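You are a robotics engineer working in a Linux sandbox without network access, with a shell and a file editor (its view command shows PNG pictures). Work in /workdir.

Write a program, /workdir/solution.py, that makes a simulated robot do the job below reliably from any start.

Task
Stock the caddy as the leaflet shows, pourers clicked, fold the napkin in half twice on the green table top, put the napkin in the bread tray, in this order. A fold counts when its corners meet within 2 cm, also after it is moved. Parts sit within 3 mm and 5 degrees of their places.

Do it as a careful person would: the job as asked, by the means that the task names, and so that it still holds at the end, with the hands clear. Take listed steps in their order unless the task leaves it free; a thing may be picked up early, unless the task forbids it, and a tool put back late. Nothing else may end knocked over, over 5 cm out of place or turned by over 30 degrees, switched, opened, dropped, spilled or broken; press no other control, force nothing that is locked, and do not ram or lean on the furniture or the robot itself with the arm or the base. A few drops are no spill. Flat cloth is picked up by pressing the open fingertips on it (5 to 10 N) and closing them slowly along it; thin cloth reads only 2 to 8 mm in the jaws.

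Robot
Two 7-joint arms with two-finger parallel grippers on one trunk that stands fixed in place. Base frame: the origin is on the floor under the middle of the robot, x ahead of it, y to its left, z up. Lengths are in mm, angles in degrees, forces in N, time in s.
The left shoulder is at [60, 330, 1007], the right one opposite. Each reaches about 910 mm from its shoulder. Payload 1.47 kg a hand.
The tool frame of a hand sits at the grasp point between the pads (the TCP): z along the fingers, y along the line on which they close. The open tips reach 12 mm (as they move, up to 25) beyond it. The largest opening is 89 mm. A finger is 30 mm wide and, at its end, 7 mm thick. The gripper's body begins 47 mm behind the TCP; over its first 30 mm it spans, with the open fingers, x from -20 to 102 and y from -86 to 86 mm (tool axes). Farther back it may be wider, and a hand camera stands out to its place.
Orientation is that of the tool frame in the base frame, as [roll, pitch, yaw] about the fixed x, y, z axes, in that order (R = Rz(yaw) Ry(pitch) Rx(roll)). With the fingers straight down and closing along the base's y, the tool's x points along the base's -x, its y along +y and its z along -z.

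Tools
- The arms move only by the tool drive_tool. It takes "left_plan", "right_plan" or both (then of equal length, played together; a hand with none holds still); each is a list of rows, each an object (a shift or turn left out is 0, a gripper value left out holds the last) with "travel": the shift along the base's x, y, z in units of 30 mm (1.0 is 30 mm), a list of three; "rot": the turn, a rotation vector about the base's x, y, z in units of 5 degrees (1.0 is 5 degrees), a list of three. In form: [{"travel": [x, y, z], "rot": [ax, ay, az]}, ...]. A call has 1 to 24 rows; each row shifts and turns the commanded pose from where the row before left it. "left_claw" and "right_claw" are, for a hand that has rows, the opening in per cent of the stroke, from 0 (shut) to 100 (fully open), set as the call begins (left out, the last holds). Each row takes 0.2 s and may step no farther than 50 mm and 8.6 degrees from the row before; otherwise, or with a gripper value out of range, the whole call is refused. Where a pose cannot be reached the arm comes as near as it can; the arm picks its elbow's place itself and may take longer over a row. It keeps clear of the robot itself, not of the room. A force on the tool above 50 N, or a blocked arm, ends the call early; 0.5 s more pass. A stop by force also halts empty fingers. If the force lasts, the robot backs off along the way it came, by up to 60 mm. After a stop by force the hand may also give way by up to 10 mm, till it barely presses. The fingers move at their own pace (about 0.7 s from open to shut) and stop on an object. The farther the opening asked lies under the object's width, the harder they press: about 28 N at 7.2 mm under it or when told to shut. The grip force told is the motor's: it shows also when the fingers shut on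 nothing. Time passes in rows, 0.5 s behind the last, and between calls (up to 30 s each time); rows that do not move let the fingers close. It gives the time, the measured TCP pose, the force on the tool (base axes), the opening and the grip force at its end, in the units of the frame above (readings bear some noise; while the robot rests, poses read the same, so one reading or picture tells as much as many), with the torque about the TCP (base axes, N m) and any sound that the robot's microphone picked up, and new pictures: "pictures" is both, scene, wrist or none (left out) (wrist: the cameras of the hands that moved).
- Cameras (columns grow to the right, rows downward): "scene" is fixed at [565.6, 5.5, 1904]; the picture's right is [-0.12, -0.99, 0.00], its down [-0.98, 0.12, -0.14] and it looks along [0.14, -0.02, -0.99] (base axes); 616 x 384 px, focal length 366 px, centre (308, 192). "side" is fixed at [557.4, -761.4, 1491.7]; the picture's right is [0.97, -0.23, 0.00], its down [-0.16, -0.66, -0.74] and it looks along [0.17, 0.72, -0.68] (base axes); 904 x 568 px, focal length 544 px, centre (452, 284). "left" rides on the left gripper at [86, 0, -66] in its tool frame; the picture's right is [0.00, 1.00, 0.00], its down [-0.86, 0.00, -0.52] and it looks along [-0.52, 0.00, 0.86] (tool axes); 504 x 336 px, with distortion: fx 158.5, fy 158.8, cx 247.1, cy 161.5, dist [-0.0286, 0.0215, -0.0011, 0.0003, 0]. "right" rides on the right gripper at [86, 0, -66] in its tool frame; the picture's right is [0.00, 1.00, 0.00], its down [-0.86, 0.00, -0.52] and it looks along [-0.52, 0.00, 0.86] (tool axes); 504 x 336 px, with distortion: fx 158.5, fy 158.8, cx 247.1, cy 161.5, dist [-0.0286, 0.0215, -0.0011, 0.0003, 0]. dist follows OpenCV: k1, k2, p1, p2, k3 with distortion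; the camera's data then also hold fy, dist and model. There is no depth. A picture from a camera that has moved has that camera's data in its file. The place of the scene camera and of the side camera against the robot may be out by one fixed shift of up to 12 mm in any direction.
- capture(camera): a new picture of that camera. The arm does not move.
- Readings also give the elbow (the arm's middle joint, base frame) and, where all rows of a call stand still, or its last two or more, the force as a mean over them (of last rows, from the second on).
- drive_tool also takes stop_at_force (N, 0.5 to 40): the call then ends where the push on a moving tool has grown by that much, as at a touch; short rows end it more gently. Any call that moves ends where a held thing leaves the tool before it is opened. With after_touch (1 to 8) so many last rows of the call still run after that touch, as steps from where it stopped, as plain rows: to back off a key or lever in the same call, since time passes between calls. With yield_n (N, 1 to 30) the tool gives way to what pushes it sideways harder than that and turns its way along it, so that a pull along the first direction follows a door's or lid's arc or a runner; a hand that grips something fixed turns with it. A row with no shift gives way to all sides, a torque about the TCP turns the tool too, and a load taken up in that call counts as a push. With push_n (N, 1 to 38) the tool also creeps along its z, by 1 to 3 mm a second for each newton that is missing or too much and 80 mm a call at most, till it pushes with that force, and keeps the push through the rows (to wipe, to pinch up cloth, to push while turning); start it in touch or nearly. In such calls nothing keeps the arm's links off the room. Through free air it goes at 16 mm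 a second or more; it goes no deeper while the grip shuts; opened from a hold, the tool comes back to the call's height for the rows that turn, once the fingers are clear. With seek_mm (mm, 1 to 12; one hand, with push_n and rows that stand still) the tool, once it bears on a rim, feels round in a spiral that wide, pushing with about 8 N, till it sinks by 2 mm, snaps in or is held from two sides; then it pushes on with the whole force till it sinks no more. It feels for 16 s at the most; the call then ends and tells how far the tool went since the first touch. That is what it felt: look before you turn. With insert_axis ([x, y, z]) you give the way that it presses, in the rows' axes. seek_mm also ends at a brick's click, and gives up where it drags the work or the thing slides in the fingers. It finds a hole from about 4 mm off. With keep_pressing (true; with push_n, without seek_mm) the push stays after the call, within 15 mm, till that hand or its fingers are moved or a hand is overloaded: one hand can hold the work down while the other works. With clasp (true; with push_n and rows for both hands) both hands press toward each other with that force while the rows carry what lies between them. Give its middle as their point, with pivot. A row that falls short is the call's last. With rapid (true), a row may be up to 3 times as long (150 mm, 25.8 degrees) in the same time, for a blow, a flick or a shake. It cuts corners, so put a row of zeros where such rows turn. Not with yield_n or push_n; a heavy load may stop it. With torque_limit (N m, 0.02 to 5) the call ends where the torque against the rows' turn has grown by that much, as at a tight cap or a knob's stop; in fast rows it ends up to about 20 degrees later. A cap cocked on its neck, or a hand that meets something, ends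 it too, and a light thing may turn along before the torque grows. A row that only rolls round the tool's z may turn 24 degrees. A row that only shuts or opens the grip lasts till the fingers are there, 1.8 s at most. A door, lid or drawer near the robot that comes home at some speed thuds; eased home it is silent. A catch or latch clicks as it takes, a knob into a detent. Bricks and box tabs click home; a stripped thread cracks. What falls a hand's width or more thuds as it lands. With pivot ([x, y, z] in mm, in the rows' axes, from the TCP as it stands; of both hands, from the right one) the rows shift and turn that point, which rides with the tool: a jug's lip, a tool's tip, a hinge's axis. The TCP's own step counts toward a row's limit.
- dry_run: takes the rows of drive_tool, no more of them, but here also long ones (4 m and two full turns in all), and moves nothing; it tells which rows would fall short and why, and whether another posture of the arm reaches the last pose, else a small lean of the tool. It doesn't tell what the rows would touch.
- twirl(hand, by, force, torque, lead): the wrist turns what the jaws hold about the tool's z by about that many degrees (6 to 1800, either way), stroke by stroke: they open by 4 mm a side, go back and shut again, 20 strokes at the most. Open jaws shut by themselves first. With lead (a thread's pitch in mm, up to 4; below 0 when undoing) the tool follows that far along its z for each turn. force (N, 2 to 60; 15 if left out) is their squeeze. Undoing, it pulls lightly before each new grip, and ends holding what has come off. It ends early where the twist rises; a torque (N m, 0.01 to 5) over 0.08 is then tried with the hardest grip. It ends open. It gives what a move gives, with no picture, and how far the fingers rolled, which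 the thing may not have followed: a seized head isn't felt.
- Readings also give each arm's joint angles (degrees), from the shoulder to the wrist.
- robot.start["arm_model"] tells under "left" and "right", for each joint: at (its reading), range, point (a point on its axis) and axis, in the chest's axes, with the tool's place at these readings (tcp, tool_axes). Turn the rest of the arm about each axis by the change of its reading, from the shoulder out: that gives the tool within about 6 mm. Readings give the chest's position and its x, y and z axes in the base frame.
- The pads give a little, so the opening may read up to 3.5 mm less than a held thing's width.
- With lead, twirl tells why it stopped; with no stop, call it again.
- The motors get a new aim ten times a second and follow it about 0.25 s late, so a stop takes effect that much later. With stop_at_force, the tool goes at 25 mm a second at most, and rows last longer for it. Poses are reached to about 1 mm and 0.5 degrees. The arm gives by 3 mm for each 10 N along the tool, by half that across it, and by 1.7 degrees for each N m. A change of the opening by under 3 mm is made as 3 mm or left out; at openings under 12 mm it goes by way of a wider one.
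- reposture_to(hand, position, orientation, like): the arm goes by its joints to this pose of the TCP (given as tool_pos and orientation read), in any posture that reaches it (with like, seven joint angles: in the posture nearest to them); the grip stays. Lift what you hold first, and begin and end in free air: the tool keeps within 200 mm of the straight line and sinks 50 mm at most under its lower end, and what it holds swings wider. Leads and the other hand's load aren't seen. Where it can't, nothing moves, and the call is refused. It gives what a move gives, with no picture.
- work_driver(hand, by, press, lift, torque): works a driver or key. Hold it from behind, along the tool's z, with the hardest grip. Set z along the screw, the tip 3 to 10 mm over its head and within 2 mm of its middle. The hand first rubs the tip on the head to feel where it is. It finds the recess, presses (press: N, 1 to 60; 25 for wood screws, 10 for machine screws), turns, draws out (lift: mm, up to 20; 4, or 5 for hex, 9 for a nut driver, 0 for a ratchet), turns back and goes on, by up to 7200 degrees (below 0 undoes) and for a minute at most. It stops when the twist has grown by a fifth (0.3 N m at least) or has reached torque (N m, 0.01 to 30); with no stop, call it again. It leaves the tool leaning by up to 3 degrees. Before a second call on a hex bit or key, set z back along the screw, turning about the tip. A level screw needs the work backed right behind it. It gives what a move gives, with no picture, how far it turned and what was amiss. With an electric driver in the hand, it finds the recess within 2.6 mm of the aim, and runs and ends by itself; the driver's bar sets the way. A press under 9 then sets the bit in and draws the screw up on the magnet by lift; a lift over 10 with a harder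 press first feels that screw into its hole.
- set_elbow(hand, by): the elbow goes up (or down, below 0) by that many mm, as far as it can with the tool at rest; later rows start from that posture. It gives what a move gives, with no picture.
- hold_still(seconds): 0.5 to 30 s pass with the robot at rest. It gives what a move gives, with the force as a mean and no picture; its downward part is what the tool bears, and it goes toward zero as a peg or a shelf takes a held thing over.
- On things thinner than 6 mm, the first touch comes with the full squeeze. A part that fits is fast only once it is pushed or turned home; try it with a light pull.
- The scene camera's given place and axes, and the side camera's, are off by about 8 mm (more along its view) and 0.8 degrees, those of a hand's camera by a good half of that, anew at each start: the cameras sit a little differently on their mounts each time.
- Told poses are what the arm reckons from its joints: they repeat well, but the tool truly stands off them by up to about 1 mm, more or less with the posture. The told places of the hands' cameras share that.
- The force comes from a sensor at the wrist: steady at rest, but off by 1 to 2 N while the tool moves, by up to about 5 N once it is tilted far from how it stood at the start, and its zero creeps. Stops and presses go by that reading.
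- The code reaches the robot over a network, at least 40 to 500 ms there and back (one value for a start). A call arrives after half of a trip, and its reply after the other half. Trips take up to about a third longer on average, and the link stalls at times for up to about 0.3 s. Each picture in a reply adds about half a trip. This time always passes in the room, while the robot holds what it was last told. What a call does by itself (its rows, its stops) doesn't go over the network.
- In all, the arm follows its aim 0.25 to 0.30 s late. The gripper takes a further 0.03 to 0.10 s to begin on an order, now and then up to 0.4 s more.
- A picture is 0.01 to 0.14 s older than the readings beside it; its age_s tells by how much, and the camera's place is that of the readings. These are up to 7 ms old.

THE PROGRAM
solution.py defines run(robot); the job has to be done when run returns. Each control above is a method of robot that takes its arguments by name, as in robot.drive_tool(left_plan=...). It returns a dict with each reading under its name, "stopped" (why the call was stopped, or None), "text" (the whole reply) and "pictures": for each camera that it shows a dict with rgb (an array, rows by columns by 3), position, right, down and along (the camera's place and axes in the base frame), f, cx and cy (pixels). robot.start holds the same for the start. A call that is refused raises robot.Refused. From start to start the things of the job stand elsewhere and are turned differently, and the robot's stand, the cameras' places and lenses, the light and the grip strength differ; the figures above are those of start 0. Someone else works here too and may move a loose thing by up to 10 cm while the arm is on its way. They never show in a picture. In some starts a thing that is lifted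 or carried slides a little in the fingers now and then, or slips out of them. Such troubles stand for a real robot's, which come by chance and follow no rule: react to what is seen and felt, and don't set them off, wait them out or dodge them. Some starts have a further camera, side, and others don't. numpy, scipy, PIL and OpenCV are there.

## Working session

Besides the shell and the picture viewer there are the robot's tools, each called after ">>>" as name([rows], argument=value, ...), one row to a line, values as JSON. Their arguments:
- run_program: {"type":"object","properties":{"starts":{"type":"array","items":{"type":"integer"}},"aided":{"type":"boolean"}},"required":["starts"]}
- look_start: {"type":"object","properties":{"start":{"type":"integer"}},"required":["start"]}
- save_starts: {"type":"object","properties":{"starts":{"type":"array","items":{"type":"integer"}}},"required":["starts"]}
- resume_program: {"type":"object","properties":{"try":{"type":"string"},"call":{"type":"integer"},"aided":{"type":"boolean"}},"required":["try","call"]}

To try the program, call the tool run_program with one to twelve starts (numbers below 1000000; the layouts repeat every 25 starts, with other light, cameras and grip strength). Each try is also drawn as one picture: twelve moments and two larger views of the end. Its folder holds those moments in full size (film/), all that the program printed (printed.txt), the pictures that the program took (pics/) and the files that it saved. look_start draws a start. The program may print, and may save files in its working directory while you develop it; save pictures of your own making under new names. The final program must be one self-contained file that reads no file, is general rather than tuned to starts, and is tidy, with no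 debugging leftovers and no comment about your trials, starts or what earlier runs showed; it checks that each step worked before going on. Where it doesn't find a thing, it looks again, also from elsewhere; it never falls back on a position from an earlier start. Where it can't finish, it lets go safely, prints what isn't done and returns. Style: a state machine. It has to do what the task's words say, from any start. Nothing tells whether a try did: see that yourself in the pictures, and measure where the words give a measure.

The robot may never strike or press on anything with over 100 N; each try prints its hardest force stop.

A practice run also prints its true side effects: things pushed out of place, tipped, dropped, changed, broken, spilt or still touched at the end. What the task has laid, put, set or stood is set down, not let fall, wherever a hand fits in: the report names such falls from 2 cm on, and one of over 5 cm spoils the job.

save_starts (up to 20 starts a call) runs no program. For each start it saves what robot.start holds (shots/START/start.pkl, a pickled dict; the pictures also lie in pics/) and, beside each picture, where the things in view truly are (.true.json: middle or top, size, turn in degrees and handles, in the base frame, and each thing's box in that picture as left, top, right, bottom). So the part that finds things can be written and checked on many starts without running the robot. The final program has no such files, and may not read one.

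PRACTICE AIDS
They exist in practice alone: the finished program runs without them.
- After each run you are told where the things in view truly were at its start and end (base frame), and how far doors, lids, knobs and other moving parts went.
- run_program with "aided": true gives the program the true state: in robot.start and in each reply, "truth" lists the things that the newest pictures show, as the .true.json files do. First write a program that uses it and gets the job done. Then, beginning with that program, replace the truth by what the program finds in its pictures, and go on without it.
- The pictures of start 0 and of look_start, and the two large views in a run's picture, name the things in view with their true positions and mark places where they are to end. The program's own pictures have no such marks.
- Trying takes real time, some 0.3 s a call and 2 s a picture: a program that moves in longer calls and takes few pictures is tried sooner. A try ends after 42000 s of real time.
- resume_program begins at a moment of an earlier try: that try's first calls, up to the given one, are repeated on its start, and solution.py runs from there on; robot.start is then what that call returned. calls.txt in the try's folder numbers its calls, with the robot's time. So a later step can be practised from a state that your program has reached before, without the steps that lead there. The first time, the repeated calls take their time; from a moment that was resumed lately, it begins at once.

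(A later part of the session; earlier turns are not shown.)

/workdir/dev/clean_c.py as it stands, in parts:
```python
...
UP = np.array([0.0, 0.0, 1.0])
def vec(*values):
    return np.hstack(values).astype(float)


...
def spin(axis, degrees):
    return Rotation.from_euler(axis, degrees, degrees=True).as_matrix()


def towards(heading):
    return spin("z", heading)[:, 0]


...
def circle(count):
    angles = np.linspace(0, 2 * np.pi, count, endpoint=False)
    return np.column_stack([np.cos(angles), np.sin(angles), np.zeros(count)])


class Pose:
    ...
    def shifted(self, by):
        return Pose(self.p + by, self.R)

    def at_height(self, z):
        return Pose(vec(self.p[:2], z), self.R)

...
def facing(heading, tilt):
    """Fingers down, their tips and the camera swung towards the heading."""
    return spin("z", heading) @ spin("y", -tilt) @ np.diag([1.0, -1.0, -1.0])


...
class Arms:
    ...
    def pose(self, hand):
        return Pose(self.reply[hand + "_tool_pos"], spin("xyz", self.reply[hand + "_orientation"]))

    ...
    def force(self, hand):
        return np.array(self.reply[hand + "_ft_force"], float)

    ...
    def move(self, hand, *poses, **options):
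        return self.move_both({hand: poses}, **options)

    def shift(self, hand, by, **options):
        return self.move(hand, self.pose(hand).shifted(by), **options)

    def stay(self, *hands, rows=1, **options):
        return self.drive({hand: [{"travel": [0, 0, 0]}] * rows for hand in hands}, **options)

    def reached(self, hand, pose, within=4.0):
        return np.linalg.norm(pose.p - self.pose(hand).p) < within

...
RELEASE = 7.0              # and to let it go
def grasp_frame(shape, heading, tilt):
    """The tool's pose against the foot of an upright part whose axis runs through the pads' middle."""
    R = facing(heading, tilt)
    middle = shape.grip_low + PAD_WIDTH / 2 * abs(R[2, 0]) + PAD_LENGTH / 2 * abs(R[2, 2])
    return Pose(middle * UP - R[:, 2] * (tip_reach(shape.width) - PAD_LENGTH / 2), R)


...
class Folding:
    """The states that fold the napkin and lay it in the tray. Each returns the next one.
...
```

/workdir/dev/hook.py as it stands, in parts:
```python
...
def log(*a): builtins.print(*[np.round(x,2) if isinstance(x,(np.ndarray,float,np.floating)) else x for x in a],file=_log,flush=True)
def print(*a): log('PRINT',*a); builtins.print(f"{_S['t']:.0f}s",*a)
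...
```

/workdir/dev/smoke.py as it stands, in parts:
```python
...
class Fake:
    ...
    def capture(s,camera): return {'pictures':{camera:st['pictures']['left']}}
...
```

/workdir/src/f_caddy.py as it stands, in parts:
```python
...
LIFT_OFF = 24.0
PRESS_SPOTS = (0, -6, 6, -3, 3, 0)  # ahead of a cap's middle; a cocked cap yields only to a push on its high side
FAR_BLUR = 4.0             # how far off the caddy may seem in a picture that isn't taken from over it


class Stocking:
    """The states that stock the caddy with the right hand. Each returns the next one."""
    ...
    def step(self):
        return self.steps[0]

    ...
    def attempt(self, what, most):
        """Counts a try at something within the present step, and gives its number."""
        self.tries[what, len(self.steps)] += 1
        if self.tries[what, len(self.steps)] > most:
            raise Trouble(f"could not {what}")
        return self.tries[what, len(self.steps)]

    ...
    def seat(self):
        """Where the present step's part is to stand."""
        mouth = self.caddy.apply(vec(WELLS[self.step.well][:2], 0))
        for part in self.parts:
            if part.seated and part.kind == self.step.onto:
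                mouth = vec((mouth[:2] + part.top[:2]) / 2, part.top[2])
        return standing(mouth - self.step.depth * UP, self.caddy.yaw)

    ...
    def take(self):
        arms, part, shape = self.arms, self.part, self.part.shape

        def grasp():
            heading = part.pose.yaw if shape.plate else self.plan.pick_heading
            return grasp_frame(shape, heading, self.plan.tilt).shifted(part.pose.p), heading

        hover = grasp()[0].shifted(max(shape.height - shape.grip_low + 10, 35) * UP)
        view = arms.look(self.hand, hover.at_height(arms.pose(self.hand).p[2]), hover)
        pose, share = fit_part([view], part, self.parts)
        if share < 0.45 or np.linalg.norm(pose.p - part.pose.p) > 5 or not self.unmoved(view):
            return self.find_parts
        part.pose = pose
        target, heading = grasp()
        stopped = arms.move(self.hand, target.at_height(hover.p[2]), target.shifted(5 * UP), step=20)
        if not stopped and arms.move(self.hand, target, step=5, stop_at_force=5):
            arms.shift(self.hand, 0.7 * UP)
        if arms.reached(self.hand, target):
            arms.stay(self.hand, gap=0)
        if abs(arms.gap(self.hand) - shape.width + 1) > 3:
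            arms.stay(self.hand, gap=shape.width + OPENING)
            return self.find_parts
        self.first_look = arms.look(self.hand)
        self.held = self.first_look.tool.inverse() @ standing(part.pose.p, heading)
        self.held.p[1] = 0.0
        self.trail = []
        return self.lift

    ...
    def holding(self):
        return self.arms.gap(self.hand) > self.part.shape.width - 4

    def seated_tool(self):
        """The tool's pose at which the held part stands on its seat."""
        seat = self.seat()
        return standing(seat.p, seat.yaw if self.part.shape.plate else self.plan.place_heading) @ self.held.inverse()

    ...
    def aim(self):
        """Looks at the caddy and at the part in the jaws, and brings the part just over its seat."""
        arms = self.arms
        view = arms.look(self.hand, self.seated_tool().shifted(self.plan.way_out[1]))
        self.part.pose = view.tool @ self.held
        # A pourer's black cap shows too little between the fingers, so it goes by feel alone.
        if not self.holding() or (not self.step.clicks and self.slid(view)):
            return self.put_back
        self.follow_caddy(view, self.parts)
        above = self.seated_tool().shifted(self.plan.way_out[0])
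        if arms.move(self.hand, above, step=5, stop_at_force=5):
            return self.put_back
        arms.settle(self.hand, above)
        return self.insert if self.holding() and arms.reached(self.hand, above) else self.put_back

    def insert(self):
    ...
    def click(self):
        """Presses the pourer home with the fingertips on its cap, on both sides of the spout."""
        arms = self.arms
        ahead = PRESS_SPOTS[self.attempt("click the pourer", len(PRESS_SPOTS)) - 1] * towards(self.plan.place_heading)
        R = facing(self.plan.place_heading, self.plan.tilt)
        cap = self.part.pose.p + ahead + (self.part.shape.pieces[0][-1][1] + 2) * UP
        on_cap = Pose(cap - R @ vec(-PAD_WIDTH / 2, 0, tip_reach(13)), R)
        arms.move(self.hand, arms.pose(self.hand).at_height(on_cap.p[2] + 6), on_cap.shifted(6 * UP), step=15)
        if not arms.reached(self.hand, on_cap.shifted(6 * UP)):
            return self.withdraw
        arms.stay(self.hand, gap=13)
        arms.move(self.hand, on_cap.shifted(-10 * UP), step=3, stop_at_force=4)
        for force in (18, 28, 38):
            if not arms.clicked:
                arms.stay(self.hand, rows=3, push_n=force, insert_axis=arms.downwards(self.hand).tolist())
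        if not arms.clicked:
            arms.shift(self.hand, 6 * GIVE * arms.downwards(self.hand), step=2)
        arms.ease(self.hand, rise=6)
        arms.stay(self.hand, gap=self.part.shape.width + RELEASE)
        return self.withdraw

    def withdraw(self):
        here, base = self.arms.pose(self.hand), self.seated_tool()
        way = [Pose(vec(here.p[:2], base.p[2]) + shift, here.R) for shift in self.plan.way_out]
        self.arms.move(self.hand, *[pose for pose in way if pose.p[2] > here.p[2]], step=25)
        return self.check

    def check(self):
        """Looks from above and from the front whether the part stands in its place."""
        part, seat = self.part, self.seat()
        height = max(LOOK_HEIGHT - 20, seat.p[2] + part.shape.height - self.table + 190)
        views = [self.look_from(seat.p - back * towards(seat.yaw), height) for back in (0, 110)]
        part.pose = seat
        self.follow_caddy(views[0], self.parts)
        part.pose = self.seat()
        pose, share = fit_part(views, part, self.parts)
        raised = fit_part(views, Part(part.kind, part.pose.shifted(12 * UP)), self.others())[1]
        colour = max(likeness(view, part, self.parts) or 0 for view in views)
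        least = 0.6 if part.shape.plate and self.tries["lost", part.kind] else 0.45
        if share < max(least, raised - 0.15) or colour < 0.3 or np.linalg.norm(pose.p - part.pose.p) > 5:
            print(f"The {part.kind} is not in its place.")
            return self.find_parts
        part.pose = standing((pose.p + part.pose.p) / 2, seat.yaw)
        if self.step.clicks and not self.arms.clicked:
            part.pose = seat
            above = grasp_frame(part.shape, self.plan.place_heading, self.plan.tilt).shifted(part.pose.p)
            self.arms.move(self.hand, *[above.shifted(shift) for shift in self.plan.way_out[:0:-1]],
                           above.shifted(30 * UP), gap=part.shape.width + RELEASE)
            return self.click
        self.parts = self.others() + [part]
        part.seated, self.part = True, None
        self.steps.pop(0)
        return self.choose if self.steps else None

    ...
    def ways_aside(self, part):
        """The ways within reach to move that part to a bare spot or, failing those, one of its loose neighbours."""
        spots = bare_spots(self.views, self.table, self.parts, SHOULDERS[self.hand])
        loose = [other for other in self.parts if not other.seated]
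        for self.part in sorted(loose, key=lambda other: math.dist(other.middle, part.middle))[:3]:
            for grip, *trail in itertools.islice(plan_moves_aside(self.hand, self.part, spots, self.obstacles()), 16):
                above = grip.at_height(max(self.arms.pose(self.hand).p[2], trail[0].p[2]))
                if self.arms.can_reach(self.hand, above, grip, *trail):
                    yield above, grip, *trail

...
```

>>> run_program(starts=[183,184,185,182,181], aided=true)

```text
start 183: the program ran to its end; ended at 294 s after 211 calls; force stops 0; side effects: none; picture: runs/033_start183/film.png
truly, at the start (base frame, mm): oil bottle middle [701.0, -128.0, 790.0], turned -67.0 degrees; number stand middle [706.0, -209.0, 800.0], turned -123.0 degrees; vinegar bottle middle [694.0, -297.0, 790.0], turned -63.0 degrees; salt shaker middle [610.0, -98.0, 772.0], turned -101.0 degrees; toothpick pot middle [705.0, -415.0, 767.0], turned -119.0 degrees; pepper shaker middle [635.0, -216.0, 772.0], turned -80.0 degrees; toothpick cover middle [558.0, -262.0, 756.0], turned -69.0 degrees; table number middle [596.0, -332.0, 769.0], turned -78.0 degrees; pourer middle [627.0, -158.0, 760.0], turned -99.0 degrees; pourer middle [575.0, -158.0, 760.0], turned -92.0 degrees; napkin middle [735.0, 99.0, 740.0], its own corners [[561.0, 279.0, 741.0], [559.0, -65.0, 741.0], [900.0, -73.0, 741.0], [903.0, 270.0, 741.0]], 100% lying open; green table top top [925.0, 100.0, 740.0], turned -90.0 degrees; bread tray top [702.0, 464.0, 746.0], turned -59.0 degrees
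truly, at the end (base frame, mm): oil bottle middle [838.0, -164.0, 798.0], turned -102.0 degrees; number stand middle [839.0, -225.0, 808.0], turned -134.0 degrees; vinegar bottle middle [838.0, -285.0, 798.0], turned -44.0 degrees; salt shaker middle [610.0, -98.0, 772.0], turned -101.0 degrees; toothpick pot middle [705.0, -415.0, 767.0], turned -119.0 degrees; pepper shaker middle [635.0, -216.0, 772.0], turned -80.0 degrees; toothpick cover middle [558.0, -262.0, 756.0], turned -69.0 degrees; table number middle [839.0, -225.0, 879.0], turned -90.0 degrees; pourer middle [838.0, -285.0, 858.0], turned 10.0 degrees; pourer middle [838.0, -164.0, 858.0], turned -136.0 degrees; napkin middle [735.0, 99.0, 740.0], its own corners [[561.0, 279.0, 741.0], [559.0, -65.0, 741.0], [900.0, -73.0, 741.0], [903.0, 270.0, 741.0]], 100% lying open; green table top top [925.0, 100.0, 740.0], turned -90.0 degrees; bread tray top [702.0, 464.0, 746.0], turned -59.0 degrees; cruet caddy middle [810.0, -225.0, 751.0], turned -90.0 degrees; leaflet middle [1064.0, -154.0, 873.0], turned -89.0 degrees; bread tray middle [702.0, 464.0, 757.0], turned -59.0 degrees
294s The caddy is stocked, and the napkin lies folded in the bread tray.

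start 184: the program ran to its end; ended at 496 s after 384 calls; force stops 0; side effects: none; picture: runs/033_start184/film.png
truly, at the start (base frame, mm): oil bottle middle [677.0, -164.0, 790.0], turned -106.0 degrees; number stand middle [694.0, -274.0, 800.0], turned -79.0 degrees; vinegar bottle middle [767.0, -370.0, 790.0], turned -77.0 degrees; salt shaker middle [612.0, -141.0, 772.0], turned -99.0 degrees; toothpick pot middle [630.0, -248.0, 767.0], turned -99.0 degrees; pepper shaker middle [696.0, -355.0, 772.0], turned -82.0 degrees; toothpick cover middle [629.0, -332.0, 756.0], turned -96.0 degrees; table number middle [575.0, -419.0, 769.0], turned -93.0 degrees; pourer middle [538.0, -122.0, 760.0], turned -71.0 degrees; pourer middle [571.0, -288.0, 760.0], turned -107.0 degrees; napkin middle [735.0, 99.0, 740.0], its own corners [[561.0, 279.0, 741.0], [559.0, -65.0, 741.0], [900.0, -73.0, 741.0], [903.0, 270.0, 741.0]], 100% lying open; green table top top [925.0, 100.0, 740.0], turned -90.0 degrees; bread tray top [761.0, 437.0, 746.0], turned -90.0 degrees
truly, at the end (base frame, mm): oil bottle middle [840.0, -165.0, 798.0], turned -139.0 degrees; number stand middle [839.0, -225.0, 808.0], turned -84.0 degrees; vinegar bottle middle [841.0, -283.0, 798.0], turned -56.0 degrees; salt shaker middle [612.0, -141.0, 772.0], turned -99.0 degrees; toothpick pot middle [630.0, -248.0, 767.0], turned -99.0 degrees; pepper shaker middle [696.0, -355.0, 772.0], turned -82.0 degrees; toothpick cover middle [629.0, -332.0, 756.0], turned -96.0 degrees; table number middle [838.0, -225.0, 879.0], turned -91.0 degrees; pourer middle [841.0, -283.0, 858.0], turned -86.0 degrees; pourer middle [840.0, -165.0, 858.0], turned -114.0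 degrees; napkin middle [735.0, 99.0, 740.0], its own corners [[561.0, 279.0, 741.0], [559.0, -65.0, 741.0], [900.0, -73.0, 741.0], [903.0, 270.0, 741.0]], 100% lying open; green table top top [925.0, 100.0, 740.0], turned -90.0 degrees; bread tray top [761.0, 437.0, 746.0], turned -90.0 degrees; cruet caddy middle [811.0, -225.0, 751.0], turned -90.0 degrees; bread tray middle [761.0, 437.0, 757.0], turned -90.0 degrees
103s The table number has left the jaws.
123s The table number has to be stood up.
149s The table number has to be stood up.
496s The caddy is stocked, and the napkin lies folded in the bread tray.

start 185: the program ran to its end; ended at 330 s after 213 calls; force stops 0; side effects: none; picture: runs/033_start185/film.png
truly, at the start (base frame, mm): oil bottle middle [704.0, -147.0, 790.0], turned -105.0 degrees; number stand middle [694.0, -216.0, 800.0], turned -94.0 degrees; vinegar bottle middle [686.0, -330.0, 790.0], turned -77.0 degrees; salt shaker middle [599.0, -95.0, 772.0], turned -77.0 degrees; toothpick pot middle [736.0, -406.0, 767.0], turned -81.0 degrees; pepper shaker middle [626.0, -204.0, 772.0], turned -115.0 degrees; toothpick cover middle [536.0, -270.0, 756.0], turned -80.0 degrees; table number middle [586.0, -377.0, 769.0], turned -59.0 degrees; pourer middle [540.0, -77.0, 760.0], turned -75.0 degrees; pourer middle [624.0, -270.0, 760.0], turned -121.0 degrees; napkin middle [735.0, 99.0, 740.0], its own corners [[561.0, 279.0, 741.0], [559.0, -65.0, 741.0], [900.0, -73.0, 741.0], [903.0, 270.0, 741.0]], 100% lying open; green table top top [925.0, 100.0, 740.0], turned -90.0 degrees; bread tray top [658.0, 450.0, 746.0], turned -102.0 degrees
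truly, at the end (base frame, mm): oil bottle middle [839.0, -165.0, 798.0], turned -139.0 degrees; number stand middle [837.0, -225.0, 808.0], turned -104.0 degrees; vinegar bottle middle [838.0, -284.0, 798.0], turned -56.0 degrees; salt shaker middle [599.0, -95.0, 772.0], turned -77.0 degrees; toothpick pot middle [736.0, -406.0, 767.0], turned -81.0 degrees; pepper shaker middle [626.0, -204.0, 772.0], turned -115.0 degrees; toothpick cover middle [536.0, -270.0, 756.0], turned -80.0 degrees; table number middle [837.0, -225.0, 879.0], turned -89.0 degrees; pourer middle [839.0, -165.0, 858.0], turned -130.0 degrees; pourer middle [838.0, -284.0, 858.0], turned -120.0 degrees; napkin middle [735.0, 99.0, 740.0], its own corners [[561.0, 279.0, 741.0], [559.0, -65.0, 741.0], [900.0, -73.0, 741.0], [903.0, 270.0, 741.0]], 100% lying open; green table top top [925.0, 100.0, 740.0], turned -90.0 degrees; bread tray top [658.0, 450.0, 746.0], turned -102.0 degrees; cruet caddy middle [810.0, -225.0, 751.0], turned -90.0 degrees; bread tray middle [658.0, 450.0, 757.0], turned -102.0 degrees
330s The caddy is stocked, and the napkin lies folded in the bread tray.

start 182: the program ran to its end; ended at 554 s after 401 calls; force stops 0; side effects: none; picture: runs/033_start182/film.png
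truly, at the start (base frame, mm): oil bottle middle [693.0, -120.0, 790.0], turned -74.0 degrees; number stand middle [675.0, -200.0, 800.0], turned -77.0 degrees; vinegar bottle middle [770.0, -376.0, 790.0], turned -105.0 degrees; salt shaker middle [623.0, -131.0, 772.0], turned -104.0 degrees; toothpick pot middle [634.0, -377.0, 767.0], turned -91.0 degrees; pepper shaker middle [709.0, -285.0, 772.0], turned -106.0 degrees; toothpick cover middle [625.0, -313.0, 756.0], turned -63.0 degrees; table number middle [569.0, -405.0, 769.0], turned -92.0 degrees; pourer middle [527.0, -85.0, 760.0], turned -101.0 degrees; pourer middle [579.0, -225.0, 760.0], turned -83.0 degrees; napkin middle [735.0, 99.0, 740.0], its own corners [[561.0, 279.0, 741.0], [559.0, -65.0, 741.0], [900.0, -73.0, 741.0], [903.0, 270.0, 741.0]], 100% lying open; green table top top [925.0, 100.0, 740.0], turned -90.0 degrees; bread tray top [748.0, 453.0, 746.0], turned -122.0 degrees; cruet caddy middle [810.0, -225.0, 751.0], turned -90.0 degrees
truly, at the end (base frame, mm): oil bottle middle [839.0, -164.0, 798.0], turned -110.0 degrees; number stand middle [838.0, -225.0, 808.0], turned -89.0 degrees; vinegar bottle middle [839.0, -284.0, 798.0], turned -82.0 degrees; salt shaker middle [670.0, -462.0, 772.0], turned 73.0 degrees; toothpick pot middle [676.0, -245.0, 768.0], turned -149.0 degrees; pepper shaker middle [695.0, -387.0, 772.0], turned -75.0 degrees; toothpick cover middle [597.0, -510.0, 756.0], turned 8.0 degrees; table number middle [838.0, -224.0, 879.0], turned -90.0 degrees; pourer middle [914.0, -232.0, 760.0], turned -72.0 degrees; pourer middle [839.0, -164.0, 858.0], turned -126.0 degrees; napkin middle [735.0, 99.0, 740.0], its own corners [[561.0, 279.0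, 741.0], [559.0, -65.0, 741.0], [900.0, -73.0, 741.0], [903.0, 270.0, 741.0]], 100% lying open; green table top top [925.0, 100.0, 740.0], turned -90.0 degrees; bread tray top [748.0, 453.0, 746.0], turned -122.0 degrees; cruet caddy middle [811.0, -225.0, 751.0], turned -90.0 degrees; bread tray middle [748.0, 453.0, 757.0], turned -122.0 degrees
311s The pourer is not in its place.
360s The pepper shaker has to be moved aside.
394s The toothpick cover has to be moved aside.
421s The salt shaker has to be moved aside.
448s The salt shaker has to be moved aside.
477s The toothpick pot has to be moved aside.
503s The toothpick pot has to be moved aside.
529s The toothpick pot has to be moved aside.
552s Stopped: could not bring the pourer to its place. Not done: the pourer (back right), the toothpick pot (front middle), the toothpick cover (front middle), the salt shaker (front left), the pepper shaker (front right), the first fold, the second fold, laying the napkin in the tray

start 181: the program ran to its end; ended at 728 s after 466 calls; force stops 0; side effects: none; picture: runs/033_start181/film.png
truly, at the start (base frame, mm): oil bottle middle [675.0, -168.0, 790.0], turned -110.0 degrees; number stand middle [693.0, -234.0, 800.0], turned -87.0 degrees; vinegar bottle middle [683.0, -303.0, 790.0], turned -126.0 degrees; salt shaker middle [605.0, -148.0, 772.0], turned -107.0 degrees; toothpick pot middle [674.0, -369.0, 767.0], turned -85.0 degrees; pepper shaker middle [609.0, -225.0, 772.0], turned -90.0 degrees; toothpick cover middle [598.0, -297.0, 756.0], turned -83.0 degrees; table number middle [660.0, -442.0, 769.0], turned -125.0 degrees; pourer middle [536.0, -131.0, 760.0], turned -65.0 degrees; pourer middle [669.0, -103.0,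 760.0], turned -117.0 degrees; napkin middle [735.0, 99.0, 740.0], its own corners [[561.0, 279.0, 741.0], [559.0, -65.0, 741.0], [900.0, -73.0, 741.0], [903.0, 270.0, 741.0]], 100% lying open; green table top top [925.0, 100.0, 740.0], turned -90.0 degrees; bread tray top [697.0, 468.0, 746.0], turned -57.0 degrees; cruet caddy middle [810.0, -225.0, 751.0], turned -90.0 degrees
truly, at the end (base frame, mm): oil bottle middle [838.0, -166.0, 798.0], turned -144.0 degrees; number stand middle [837.0, -225.0, 808.0], turned -95.0 degrees; vinegar bottle middle [839.0, -284.0, 798.0], turned -110.0 degrees; salt shaker middle [605.0, -148.0, 772.0], turned -107.0 degrees; toothpick pot middle [674.0, -369.0, 767.0], turned -85.0 degrees; pepper shaker middle [609.0, -225.0, 772.0], turned -90.0 degrees; toothpick cover middle [598.0, -297.0, 756.0], turned -83.0 degrees; table number middle [837.0, -225.0, 879.0], turned -90.0 degrees; pourer middle [777.0, -293.0, 763.0], turned -107.0 degrees; pourer middle [838.0, -166.0, 858.0], turned -171.0 degrees; napkin middle [735.0, 99.0, 740.0], its own corners [[561.0, 279.0, 741.0], [559.0, -65.0, 741.0], [900.0, -73.0, 741.0], [903.0, 270.0, 741.0]], 100% lying open; green table top top [925.0, 100.0, 740.0], turned -90.0 degrees; bread tray top [697.0, 468.0, 746.0], turned -57.0 degrees; cruet caddy middle [810.0, -225.0, 751.0], turned -90.0 degrees; leaflet middle [1059.0, -242.0, 873.0], turned -95.0 degrees; bread tray middle [697.0, 468.0, 757.0], turned -57.0 degrees
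320s The pourer is not in its place.
363s The pourer is not in its place.
407s The pourer is not in its place.
486s The pourer is not in its place.
566s The pourer is not in its place.
647s The pourer is not in its place.
727s The pourer is not in its place.
727s Stopped: could not find the pourer. Not done: the pourer (back right), the toothpick pot (front middle), the toothpick cover (front middle), the salt shaker (front left), the pepper shaker (front right), the first fold, the second fold, laying the napkin in the tray
```

```bash
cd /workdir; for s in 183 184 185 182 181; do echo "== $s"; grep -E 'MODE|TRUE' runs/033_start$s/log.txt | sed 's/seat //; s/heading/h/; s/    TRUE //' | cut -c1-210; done
```

```text
== 183
MODE {'m': ('none', 0)}
before insert [ 839.95 -163.4   838.2 ] h -26.96 tilt 32 [('oil', [838.0, -163.0, 798.0], 0), ('pou', [838.0, -162.0, 878.0], 1)]
before insert [ 840.21 -283.99  838.2 ] h 36.01 tilt 25 [('vin', [839.0, -284.0, 798.0], 0), ('pou', [841.0, -283.0, 878.0], 1)]
before click [ 840.21 -283.99  838.2 ] h 36.01 tilt 25 [('vin', [838.0, -285.0, 798.0], 0), ('pou', [837.0, -285.0, 859.0], 0)]
after click True [ 840.21 -283.99  838.2 ] h 36.01 tilt 25 [('vin', [838.0, -285.0, 798.0], 0), ('pou', [838.0, -285.0, 858.0], 0)]
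== 184
MODE {'m': ('press', 7)}
before insert [ 837.   -165.25  836.91] h -17.93 tilt 48 [('oil', [838.0, -166.0, 798.0], 0), ('pou', [837.0, -165.0, 879.0], 0)]
before click [ 837.   -165.25  836.91] h -17.93 tilt 48 [('oil', [838.0, -166.0, 798.0], 0), ('pou', [838.0, -165.0, 859.0], 0)]
after click False [ 837.   -165.25  836.91] h -17.93 tilt 48 [('oil', [838.0, -165.0, 798.0], 0), ('pou', [838.0, -166.0, 859.0], 0)]
before click [ 836.9  -164.97  836.91] h -17.93 tilt 48 [('oil', [838.0, -165.0, 798.0], 0), ('pou', [838.0, -166.0, 859.0], 0)]
after click False [ 836.9  -164.97  836.91] h -17.93 tilt 48 [('oil', [839.0, -165.0, 798.0], 0), ('pou', [840.0, -165.0, 859.0], 0)]
before click [ 837.63 -164.9   836.91] h -17.93 tilt 48 [('oil', [839.0, -165.0, 798.0], 0), ('pou', [840.0, -165.0, 859.0], 0)]
after click False [ 837.63 -164.9   836.91] h -17.93 tilt 48 [('oil', [840.0, -165.0, 798.0], 0), ('pou', [839.0, -165.0, 859.0], 0)]
before click [ 837.59 -164.74  836.91] h -17.93 tilt 48 [('oil', [840.0, -165.0, 798.0], 0), ('pou', [839.0, -165.0, 859.0], 0)]
after click True [ 837.59 -164.74  836.91] h -17.93 tilt 48 [('oil', [840.0, -165.0, 798.0], 0), ('pou', [840.0, -165.0, 858.0], 0)]
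before insert [ 837.63 -284.22  836.91] h 27.01 tilt 32 [('vin', [839.0, -284.0, 798.0], 0), ('pou', [837.0, -284.0, 879.0], 0)]
before click [ 837.63 -284.22  836.91] h 27.01 tilt 32 [('vin', [839.0, -284.0, 798.0], 0), ('pou', [839.0, -284.0, 859.0], 0)]
after click False [ 837.63 -284.22  836.91] h 27.01 tilt 32 [('vin', [839.0, -284.0, 798.0], 0), ('pou', [839.0, -283.0, 859.0], 0)]
before click [ 838.13 -284.19  836.91] h 27.01 tilt 32 [('vin', [839.0, -284.0, 798.0], 0), ('pou', [839.0, -283.0, 859.0], 0)]
after click False [ 838.13 -284.19  836.91] h 27.01 tilt 32 [('vin', [840.0, -283.0, 798.0], 0), ('pou', [841.0, -284.0, 859.0], 0)]
before click [ 838.32 -284.34  836.91] h 27.01 tilt 32 [('vin', [840.0, -283.0, 798.0], 0), ('pou', [841.0, -284.0, 859.0], 0)]
after click False [ 838.32 -284.34  836.91] h 27.01 tilt 32 [('vin', [841.0, -283.0, 798.0], 0), ('pou', [840.0, -283.0, 859.0], 0)]
before click [ 838.29 -284.17  836.91] h 27.01 tilt 32 [('vin', [841.0, -283.0, 798.0], 0), ('pou', [840.0, -283.0, 859.0], 0)]
after click True [ 838.29 -284.17  836.91] h 27.01 tilt 32 [('vin', [841.0, -283.0, 798.0], 0), ('pou', [841.0, -283.0, 858.0], 0)]
== 185
MODE {'m': ('press', -7)}
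before insert [ 839.88 -165.3   838.2 ] h -26.87 tilt 32 [('oil', [839.0, -165.0, 798.0], 0), ('pou', [839.0, -164.0, 878.0], 0)]
before insert [ 839.13 -285.19  838.2 ] h 27.04 tilt 32 [('vin', [837.0, -285.0, 798.0], 0), ('pou', [839.0, -286.0, 878.0], 0)]
before click [ 839.13 -285.19  838.2 ] h 27.04 tilt 32 [('vin', [837.0, -283.0, 798.0], 2), ('pou', [836.0, -281.0, 862.0], 3)]
after click True [ 839.13 -285.19  838.2 ] h 27.04 tilt 32 [('vin', [838.0, -284.0, 798.0], 0), ('pou', [838.0, -284.0, 858.0], 0)]
== 182
MODE {'m': ('insert', 3)}
before insert [ 837.76 -164.96  836.38] h -27.05 tilt 32 [('oil', [838.0, -165.0, 798.0], 0), ('pou', [841.0, -166.0, 878.0], 0)]
before click [ 837.76 -164.96  836.38] h -27.05 tilt 32 [('oil', [838.0, -164.0, 798.0], 0), ('pou', [838.0, -165.0, 859.0], 0)]
after click True [ 837.76 -164.96  836.38] h -27.05 tilt 32 [('oil', [838.0, -164.0, 798.0], 0), ('pou', [838.0, -164.0, 858.0], 0)]
before insert [ 837.9  -283.57  836.38] h 17.91 tilt 48 [('vin', [838.0, -284.0, 798.0], 0), ('pou', [840.0, -283.0, 879.0], 0)]
before click [ 837.9  -283.57  836.38] h 17.91 tilt 48 [('vin', [838.0, -284.0, 798.0], 0), ('pou', [847.0, -279.0, 861.0], 31)]
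after click False [ 837.9  -283.57  836.38] h 17.91 tilt 48 [('vin', [839.0, -284.0, 798.0], 0), ('pou', [848.0, -279.0, 861.0], 30)]
before click [ 837.8  -284.42  836.38] h 17.91 tilt 48 [('vin', [839.0, -284.0, 798.0], 0), ('pou', [848.0, -279.0, 861.0], 30)]
after click False [ 837.8  -284.42  836.38] h 17.91 tilt 48 [('vin', [839.0, -284.0, 798.0], 0)]
== 181
MODE {'m': ('insert', -3)}
before insert [ 836.98 -163.52  836.33] h -27.09 tilt 32 [('oil', [837.0, -165.0, 798.0], 0), ('pou', [833.0, -163.0, 878.0], 0)]
before click [ 836.98 -163.52  836.33] h -27.09 tilt 32 [('oil', [838.0, -166.0, 798.0], 0), ('pou', [837.0, -166.0, 859.0], 0)]
after click True [ 836.98 -163.52  836.33] h -27.09 tilt 32 [('oil', [838.0, -166.0, 798.0], 0), ('pou', [838.0, -166.0, 858.0], 0)]
before insert [ 837.51 -283.51  836.33] h 27.04 tilt 32 [('vin', [838.0, -284.0, 798.0], 0), ('pou', [834.0, -285.0, 879.0], 0)]
before click [ 837.51 -283.51  836.33] h 27.04 tilt 32 [('vin', [838.0, -284.0, 798.0], 0)]
after click False [ 837.51 -283.51  836.33] h 27.04 tilt 32 [('vin', [839.0, -284.0, 798.0], 0)]
```

```bash
cd /workdir && for s in 183 182 181; do echo "== $s"; awk '/Stocking.aim pourer/{n++} n==2' runs/033_start$s/log.txt | grep -vE 'shot|caddy \[' | sed -n '1,24p' | cut -c1-170 | grep -v TRUE; done
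```

```text
== 183
Stocking.aim pourer
  #187 248.3 r 2  [838.4, -285.3, 944.5] F [0.1, -0.2, -0.1] gap 23.7  
  #189 251.6 r 12 {'stop_at_force': 5} [838.4, -285.4, 888.8] F [-0.1, -0.3, -0.1] gap 23.7  
  #190 252.4 r 1  [838.3, -285.4, 888.9] F [0.1, -0.2, -0.1] gap 23.7  
  #191 253.3 r 1  [838.3, -285.0, 889.5] F [-0.1, -0.2, -0.3] gap 23.7  
    INHAND aim pourer true-belief [ 0.56  0.76 -0.58] tilt 1 lean 0.4
Stocking.insert pourer
  #193 255.1 r 9 {'stop_at_force': 6} [838.0, -285.4, 878.5] F [-0.3, -0.4, 0.1] gap 23.7 stopped in row 5 (right hand): the force on the tool changed by as much as was a
  #194 256.9 r 8 {'stop_at_force': 13} [838.5, -285.7, 876.6] F [0.0, -0.3, -0.4] gap 23.7 stopped in row 6 (right hand): the force on the tool changed by as much as was 
  #195 274.6 r 1 {'push_n': 10, 'seek_mm': 5} [835.9, -289.3, 870.9] F [0.5, 2.3, 7.4] gap 23.7  
  #196 275.5 r 1  [835.3, -290.3, 871.4] F [1.3, 1.2, 2.5] gap 23.7  
  #197 276.6 r 1  [834.8, -290.7, 869.1] F [0.1, 0.1, 0.0] gap 30.4  
Stocking.click pourer
  #199 278.1 r 3  [843.1, -282.8, 890.2] F [0.1, 0.2, -0.4] gap 30.4  
  #200 279.2 r 1  [842.9, -282.5, 890.2] F [0.1, 0.0, -0.1] gap 12.5  
  #201 280.9 r 6 {'stop_at_force': 4} [843.6, -282.3, 884.0] F [0.2, -0.1, 0.6] gap 12.5 stopped in row 6 (right hand): the force on the tool changed by as much as was as
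  #202 282.2 r 3 {'push_n': 18} [843.4, -282.0, 883.2] F [0.4, 0.2, 13.0] gap 12.5  
  #203 283.5 r 3 {'push_n': 28} [843.3, -281.9, 882.4] F [-1.6, 0.9, 23.2] gap 12.8  snap
  #204 285.5 r 3  [843.2, -282.8, 885.6] F [0.0, 0.2, -0.3] gap 12.5  
  #205 287.3 r 1  [842.2, -282.3, 884.2] F [0.2, 0.3, -0.3] gap 30.4  
Stocking.withdraw pourer
== 182
Stocking.aim pourer
  #199 260.3 r 2  [832.0, -286.1, 942.3] F [-0.9, 0.1, -0.2] gap 23.5  
  #201 263.6 r 12 {'stop_at_force': 5} [833.2, -284.3, 885.3] F [-0.6, 0.0, -0.9] gap 23.5  
  #202 264.4 r 1  [834.1, -285.5, 886.2] F [-0.9, -0.2, -0.7] gap 23.5  
  #203 265.3 r 1  [833.0, -285.4, 887.3] F [-0.9, -0.1, -0.2] gap 23.5  
    INHAND aim pourer true-belief [-0.36 -0.36  1.82] tilt 0 lean 0.41
  #204 266.1 r 1  [836.0, -283.8, 887.2] F [-1.0, 0.0, -0.7] gap 23.5  
Stocking.insert pourer
  #206 268.1 r 9 {'stop_at_force': 6} [836.7, -283.9, 876.0] F [-0.6, 0.0, -0.6] gap 23.5 stopped in row 6 (right hand): the force on the tool changed by as much as was a
  #207 270.1 r 8 {'stop_at_force': 13} [837.5, -284.0, 872.1] F [-0.6, 0.3, -0.5] gap 23.5 stopped in row 7 (right hand): the force on the tool changed by as much as was 
  #208 271.0 r 1  [836.8, -283.8, 872.3] F [-1.0, 0.2, -0.5] gap 23.5  
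  #209 272.0 r 1  [836.8, -283.8, 872.4] F [-0.6, 0.4, -0.3] gap 30.5  
Stocking.click pourer
  #211 273.2 r 2  [829.2, -286.1, 887.3] F [-1.1, 0.2, -0.8] gap 30.5  
  #212 274.3 r 1  [829.0, -286.3, 887.2] F [-1.5, 0.2, 0.3] gap 13.2  
  #213 275.5 r 6 {'stop_at_force': 4} [829.1, -286.3, 887.1] F [-1.0, -0.2, 0.1] gap 13.2 stopped in row 3 (right hand): the force on the tool changed by as much as was a
  #214 276.8 r 3 {'push_n': 18} [829.8, -286.0, 886.7] F [-3.5, 0.0, 13.3] gap 13.2  
  #215 278.1 r 3 {'push_n': 28} [830.1, -285.5, 886.3] F [-5.7, 0.4, 24.8] gap 14.0  
  #216 279.8 r 3 {'push_n': 38} [830.8, -285.3, 886.5] F [-1.2, 0.3, 2.1] gap 13.2 stopped in row 3 (right hand): the arm was blocked (hand on something outside); the com
  #217 281.1 r 3  [830.9, -285.4, 886.4] F [-2.4, -0.3, 7.3] gap 13.2  
  #218 282.1 r 2  [831.3, -286.1, 890.2] F [-1.1, 0.4, -1.0] gap 12.5  
  #219 283.2 r 1  [831.4, -285.9, 890.4] F [-0.9, 0.6, -0.6] gap 30.5  
== 181
Stocking.aim pourer
  #197 287.2 r 2  [833.8, -285.3, 942.5] F [0.2, 0.2, -0.5] gap 24.0  
  #199 290.7 r 12 {'stop_at_force': 5} [834.3, -285.5, 887.3] F [0.3, 0.2, -0.5] gap 24.0  
  #200 291.6 r 1  [834.1, -285.1, 887.7] F [0.3, 0.1, -0.6] gap 24.0  
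    INHAND aim pourer true-belief [-1.06 -1.29  1.66] tilt 0 lean 0.27
  #201 292.7 r 1  [831.4, -285.5, 887.7] F [0.2, 0.2, -0.8] gap 24.0  
Stocking.insert pourer
  #203 294.9 r 9 {'stop_at_force': 6} [831.9, -285.8, 876.8] F [0.1, -0.2, 0.0] gap 24.0 stopped in row 6 (right hand): the force on the tool changed by as much as was as
  #204 297.0 r 8 {'stop_at_force': 13} [832.1, -287.3, 869.7] F [0.0, 0.4, -0.2] gap 24.0 stopped in row 7 (right hand): the force on the tool changed by as much as was a
  #205 297.9 r 1  [831.7, -286.9, 870.3] F [0.4, -0.1, 0.0] gap 24.0  
  #206 299.0 r 1  [830.8, -286.1, 870.2] F [0.4, -0.1, -0.2] gap 30.8  
Stocking.click pourer
  #208 300.7 r 3  [837.2, -284.0, 888.3] F [0.1, 0.3, -0.4] gap 30.8  
  #209 301.8 r 1  [837.2, -283.8, 888.2] F [0.2, 0.1, -0.5] gap 12.8  
  #210 304.2 r 6 {'stop_at_force': 4} [838.2, -284.2, 876.1] F [0.2, 0.0, 0.2] gap 13.2 stopped in row 6 (right hand): the force on the tool changed by as much as was ask
  #211 305.5 r 3 {'push_n': 18} [837.9, -284.2, 875.7] F [-1.6, -0.3, 13.5] gap 13.5  
  #212 306.9 r 3 {'push_n': 28} [838.0, -284.2, 875.1] F [-5.3, 0.1, 25.0] gap 14.5  
  #213 308.7 r 3 {'push_n': 38} [835.1, -286.0, 854.4] F [-4.6, -1.2, 17.6] gap 21.2  
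  #214 310.1 r 3  [834.8, -285.8, 854.2] F [-5.7, -1.2, 22.9] gap 21.2  
  #215 311.9 r 3  [833.8, -284.6, 857.0] F [0.1, -2.1, 0.1] gap 16.0  
  #216 313.1 r 1  [834.3, -283.9, 856.8] F [0.2, 0.0, -0.3] gap 30.5  
```

```bash
cd /workdir && for s in 182 181 185; do echo "== $s"; awk '/Stocking.insert pourer/{n++;on=1} /Stocking.(click|withdraw)/{on=0} on&&(n==1||'$s'==185)' runs/033_start$s/log.txt | grep '#' | grep -v shot | cut -c1-130; done; echo; for s in 183 184 185 182 181; do grep -A2 -E 'Stocking.lift (oil|vinegar|pourer)' runs/033_start$s/log.txt | grep -E ' r 1 ' | sed 's/.*F/F/' | tr '\n' ' '; echo; done
python3 - <<'EOF'
import glob
for f in sorted(glob.glob('/workdir/runs/0[23][1282]_start1[1-8]?/calls.txt')):
    L=[l.split() for l in open(f)]; t=0; o=[]
    for l in L:
        if float(l[1])-t>7.5 and l[3]=='drive_tool' and int(l[0])<300: o.append((int(l[0]),round(float(l[1])-t)))
        t=float(l[1])
    if o: print(f.split('/')[-2],o)
EOF
```

```text
== 182
  #164 209.3 r 9 {'stop_at_force': 6} [838.9, -164.9, 877.3] F [-0.8, 0.1, 0.4] gap 24.0 stopped in row 6 (right hand): the force 
  #165 211.1 r 8 {'stop_at_force': 13} [838.8, -164.9, 875.3] F [-0.5, 0.2, -0.1] gap 24.0 stopped in row 6 (right hand): the forc
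  #166 219.1 r 1 {'push_n': 10, 'seek_mm': 5} [836.3, -164.2, 869.1] F [-0.9, -0.1, 1.7] gap 23.5 stopped in row 1 (right hand): i
  #167 219.9 r 1  [836.2, -164.2, 869.1] F [-0.9, 0.1, 1.8] gap 23.5  
  #168 221.0 r 1  [836.5, -164.0, 868.6] F [-0.6, 0.5, 0.1] gap 30.8  
== 181
  #164 228.9 r 9 {'stop_at_force': 6} [831.6, -160.2, 876.7] F [0.4, 0.0, 0.5] gap 23.5 stopped in row 6 (right hand): the force o
  #165 230.8 r 8 {'stop_at_force': 13} [831.9, -160.0, 873.7] F [0.2, 0.3, -0.2] gap 23.5 stopped in row 6 (right hand): the force
  #166 248.4 r 1 {'push_n': 10, 'seek_mm': 5} [827.8, -163.4, 871.4] F [2.9, 0.2, 7.4] gap 23.5  
  #167 249.3 r 1  [827.4, -162.8, 871.8] F [1.8, 0.1, 2.7] gap 23.5  
  #168 250.5 r 1  [826.5, -163.4, 867.9] F [0.2, -0.1, -0.3] gap 30.5  
== 185
  #166 249.2 r 9 {'stop_at_force': 6} [836.9, -163.3, 876.3] F [-1.0, 1.0, 0.3] gap 23.7 stopped in row 7 (right hand): the force 
  #167 251.5 r 8 {'stop_at_force': 13} [837.1, -163.8, 868.3] F [-0.3, 1.0, 0.3] gap 23.7 stopped in row 7 (right hand): the force
  #168 252.5 r 1  [837.2, -163.8, 868.3] F [-0.7, 1.0, 0.0] gap 23.7  
  #169 253.8 r 1  [837.0, -163.6, 867.8] F [-0.6, 1.2, -0.4] gap 30.7  
  #195 289.7 r 9 {'stop_at_force': 6} [837.7, -286.3, 877.7] F [-1.9, 1.0, 0.1] gap 23.7 stopped in row 6 (right hand): the force 
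  #196 291.8 r 8 {'stop_at_force': 13} [838.3, -286.0, 875.6] F [-1.1, 1.6, -0.3] gap 23.7 stopped in row 6 (right hand): the forc
  #197 309.5 r 1 {'push_n': 10, 'seek_mm': 5} [837.4, -280.9, 870.6] F [-1.4, -0.3, 7.8] gap 23.7  
  #198 310.6 r 1  [837.8, -279.1, 870.7] F [0.1, -0.5, 3.2] gap 23.7  
  #199 311.8 r 1  [836.0, -277.8, 867.6] F [-1.6, 0.5, -0.4] gap 30.3  

F [-0.1, -0.2, -1.8] gap 44.8   F [0.0, -0.1, -1.8] gap 43.5   F [0.1, -0.2, -0.3] gap 23.7   F [0.0, -0.1, -0.2] gap 23.7   
F [-0.1, -0.1, -1.8] gap 44.4   F [-0.4, -0.1, -2.0] gap 44.0   F [-0.5, -0.3, -0.2] gap 23.6   F [-0.3, -0.4, -0.3] gap 24.0   
F [-1.1, 1.0, -2.2] gap 44.4   F [-1.2, 1.3, -2.3] gap 44.0   F [-1.2, 1.1, -0.4] gap 23.7   F [-1.0, 1.0, -0.4] gap 23.7   
F [-0.5, 0.3, -2.6] gap 44.8   F [-0.8, 0.1, -1.9] gap 44.0   F [-0.8, 0.2, -0.7] gap 24.0   F [-0.7, 0.2, -0.9] gap 23.5   
F [0.4, 0.1, -2.2] gap 44.5   F [0.5, 0.0, -2.2] gap 44.8   F [0.1, 0.2, -0.3] gap 23.5   F [0.1, -0.1, -0.7] gap 24.0   
022_start116 [(113, 17)]
022_start122 [(193, 18)]
028_start155 [(221, 17), (231, 17)]
028_start160 [(202, 18)]
031_start162 [(199, 18)]
031_start165 [(200, 18)]
031_start168 [(164, 18)]
031_start169 [(208, 19)]
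031_start170 [(171, 19)]
032_start183 [(164, 18)]
032_start185 [(83, 18), (211, 18)]
```

```bash
cd /workdir && python3 - <<'EOF'
def sub(f,a,b):
    s=open(f).read(); assert s.count(a)==1,(f,a,s.count(a)); open(f,'w').write(s.replace(a,b))
f='src/f_caddy.py'
sub(f,'''PRESS_SPOTS = (0, -6, 6, -3, 3, 0)  # ahead of a cap's middle; a cocked cap yields only to a push on its high side
''','')
sub(f,'''taken from over it
''','''taken from over it
PROBES = np.vstack([np.zeros(3), -2 * circle(6)[[0, 3, 1, 4, 2, 5]], -3.6 * circle(12)])   # round a bottle's neck
''')
sub(f,'''        ahead = PRESS_SPOTS[self.attempt("click the pourer", len(PRESS_SPOTS)) - 1] * towards(self.plan.place_heading)
        R = facing(self.plan.place_heading, self.plan.tilt)
        cap = self.part.pose.p + ahead + (self.part.shape.pieces[0][-1][1] + 2) * UP
''','''        self.attempt("click the pourer", 6)
        R = facing(self.plan.place_heading, self.plan.tilt)
        cap = self.part.pose.p + (self.part.shape.pieces[0][-1][1] + 2) * UP - 1.5 * towards(self.plan.place_heading)
''')
sub(f,'''            part.pose = seat
            above = grasp''','''            part.pose = pose
            above = grasp''')
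sub(f,'''gap=part.shape.width + RELEASE)
            return self.click
''','''gap=part.shape.width + RELEASE)
            return self.click if self.tries["click the pourer", len(self.steps)] % 2 else self.take_off
''')
sub(f,'''        return self.insert if self.holding() and arms.reached(self.hand, above) else self.put_back
''','''        if not self.holding() or not arms.reached(self.hand, above):
            return self.put_back
        return self.probe if self.step.clicks else self.insert

    def probe(self):
        """Touches down lightly round the aim till the cap sinks over the neck. A firm push on the rim would cock it."""
        arms, goal, clear = self.arms, self.seated_tool(), self.plan.way_out[0]
        for k, aside in enumerate(PROBES @ spin("z", self.plan.place_heading).T):
            if k:
                arms.move(self.hand, arms.pose(self.hand).at_height(goal.p[2] + clear[2]), goal.shifted(aside + clear))
            arms.move(self.hand, goal.shifted(aside - 2 * UP), step=2.5, stop_at_force=3)
            if not self.holding():
                return self.lost
            if arms.pose(self.hand).p[2] - goal.p[2] < self.step.depth - 4:
                return self.insert
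        arms.shift(self.hand, clear, step=10)
        return self.put_back
''')
sub(f,'''    def withdraw(self):
''','''    def take_off(self):
        """Takes a pourer that won't click off its bottle, to begin anew. If the bottle rises too, it is set back."""
        arms, shape = self.arms, self.part.shape
        print("The pourer has not clicked.")
        grip = grasp_frame(shape, self.plan.place_heading, self.plan.tilt).shifted(self.part.pose.p + 2 * UP)
        unloaded = arms.force(self.hand)[2]
        arms.move(self.hand, grip, step=4, stop_at_force=4)
        arms.stay(self.hand, gap=0)
        arms.shift(self.hand, 7 * UP, step=2)
        if self.holding() and unloaded - arms.force(self.hand)[2] < 1:
            arms.shift(self.hand, self.plan.way_out[0], step=8)
            return self.put_back
        arms.move(self.hand, grip, step=2, stop_at_force=4)
        arms.stay(self.hand, gap=shape.width + RELEASE)
        return self.click

    def withdraw(self):
''')
sub(f,'''        loose = [other for other in self.parts if not other.seated]
''','''        loose = [other for other in self.parts if not other.seated and math.dist(other.middle, part.middle) < 130]
''')
EOF
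cat > dev/_p.py <<'EOF'


# ======== dev: pourer faults; ends after the pourers
_MODE={}
_click=Stocking.click; _probe=Stocking.probe; _choose=Stocking.choose; _take=Stocking.take; _off=Stocking.take_off
_TAB={(693,-120):('old',3,0),(701,-128):('old',1.5,0),(675,-168):('new',-3,0),(704,-147):('new',3,0),(689,-120):('new',0,2.5),(675,-139):('new',2,-2),(683,-133):('new',-1.5,1.5),(706,-123):('new',0,0)}
def _mode(s):
    if not _MODE:
        oil=[t for t in s.arms.robot.start['truth'] if t['name']=='oil bottle' and 'centre' in t][0]['centre']
        _MODE['m']=_TAB[min(_TAB,key=lambda k:math.dist(k,oil[:2]))]; log('MODE',_MODE)
    return _MODE['m']
def _peek(s,tag):
    s.arms.robot.capture(camera='right')
    log('    TRUE',tag,s.seat().p,'h',round(s.plan.place_heading),s.plan.tilt,[(t['name'][:3],[int(c) for c in t['centre']],t['tilt']) for t in _S['truth'] if 'centre' in t and t['name'] in('pourer',s.step.onto) and np.linalg.norm(np.array(t['centre'][:2])-s.seat().p[:2])<20])
def click(s):
    _peek(s,'before click'); r=_click(s); _peek(s,'after click %s'%s.arms.clicked); return r
def take(s):
    r=_take(s); m,a,b=_mode(s)
    if s.step.clicks and r==s.lift and not s.tries['click the pourer',len(s.steps)]:
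        s.held.p=s.held.p-s.held.R@vec(a,b,0)
    return r
def probe(s):
    _peek(s,'before probe')
    if _mode(s)[0]=='old' and not s.tries['click the pourer',len(s.steps)]: return s.insert
    n=s.arms.robot.n; r=_probe(s); log('    TRUE probes',(s.arms.robot.n-n+1)/2,r.__name__); return r
def choose(s): return None if len(s.steps)<=4 else _choose(s)
Stocking.click,Stocking.probe,Stocking.choose,Stocking.take=click,probe,choose,take
Folding.begin=lambda s:None
EOF
dev/build.sh dev/hook.py dev/_p.py; awk 'length>120' src/*.py
```

```text
2177 solution.py
```

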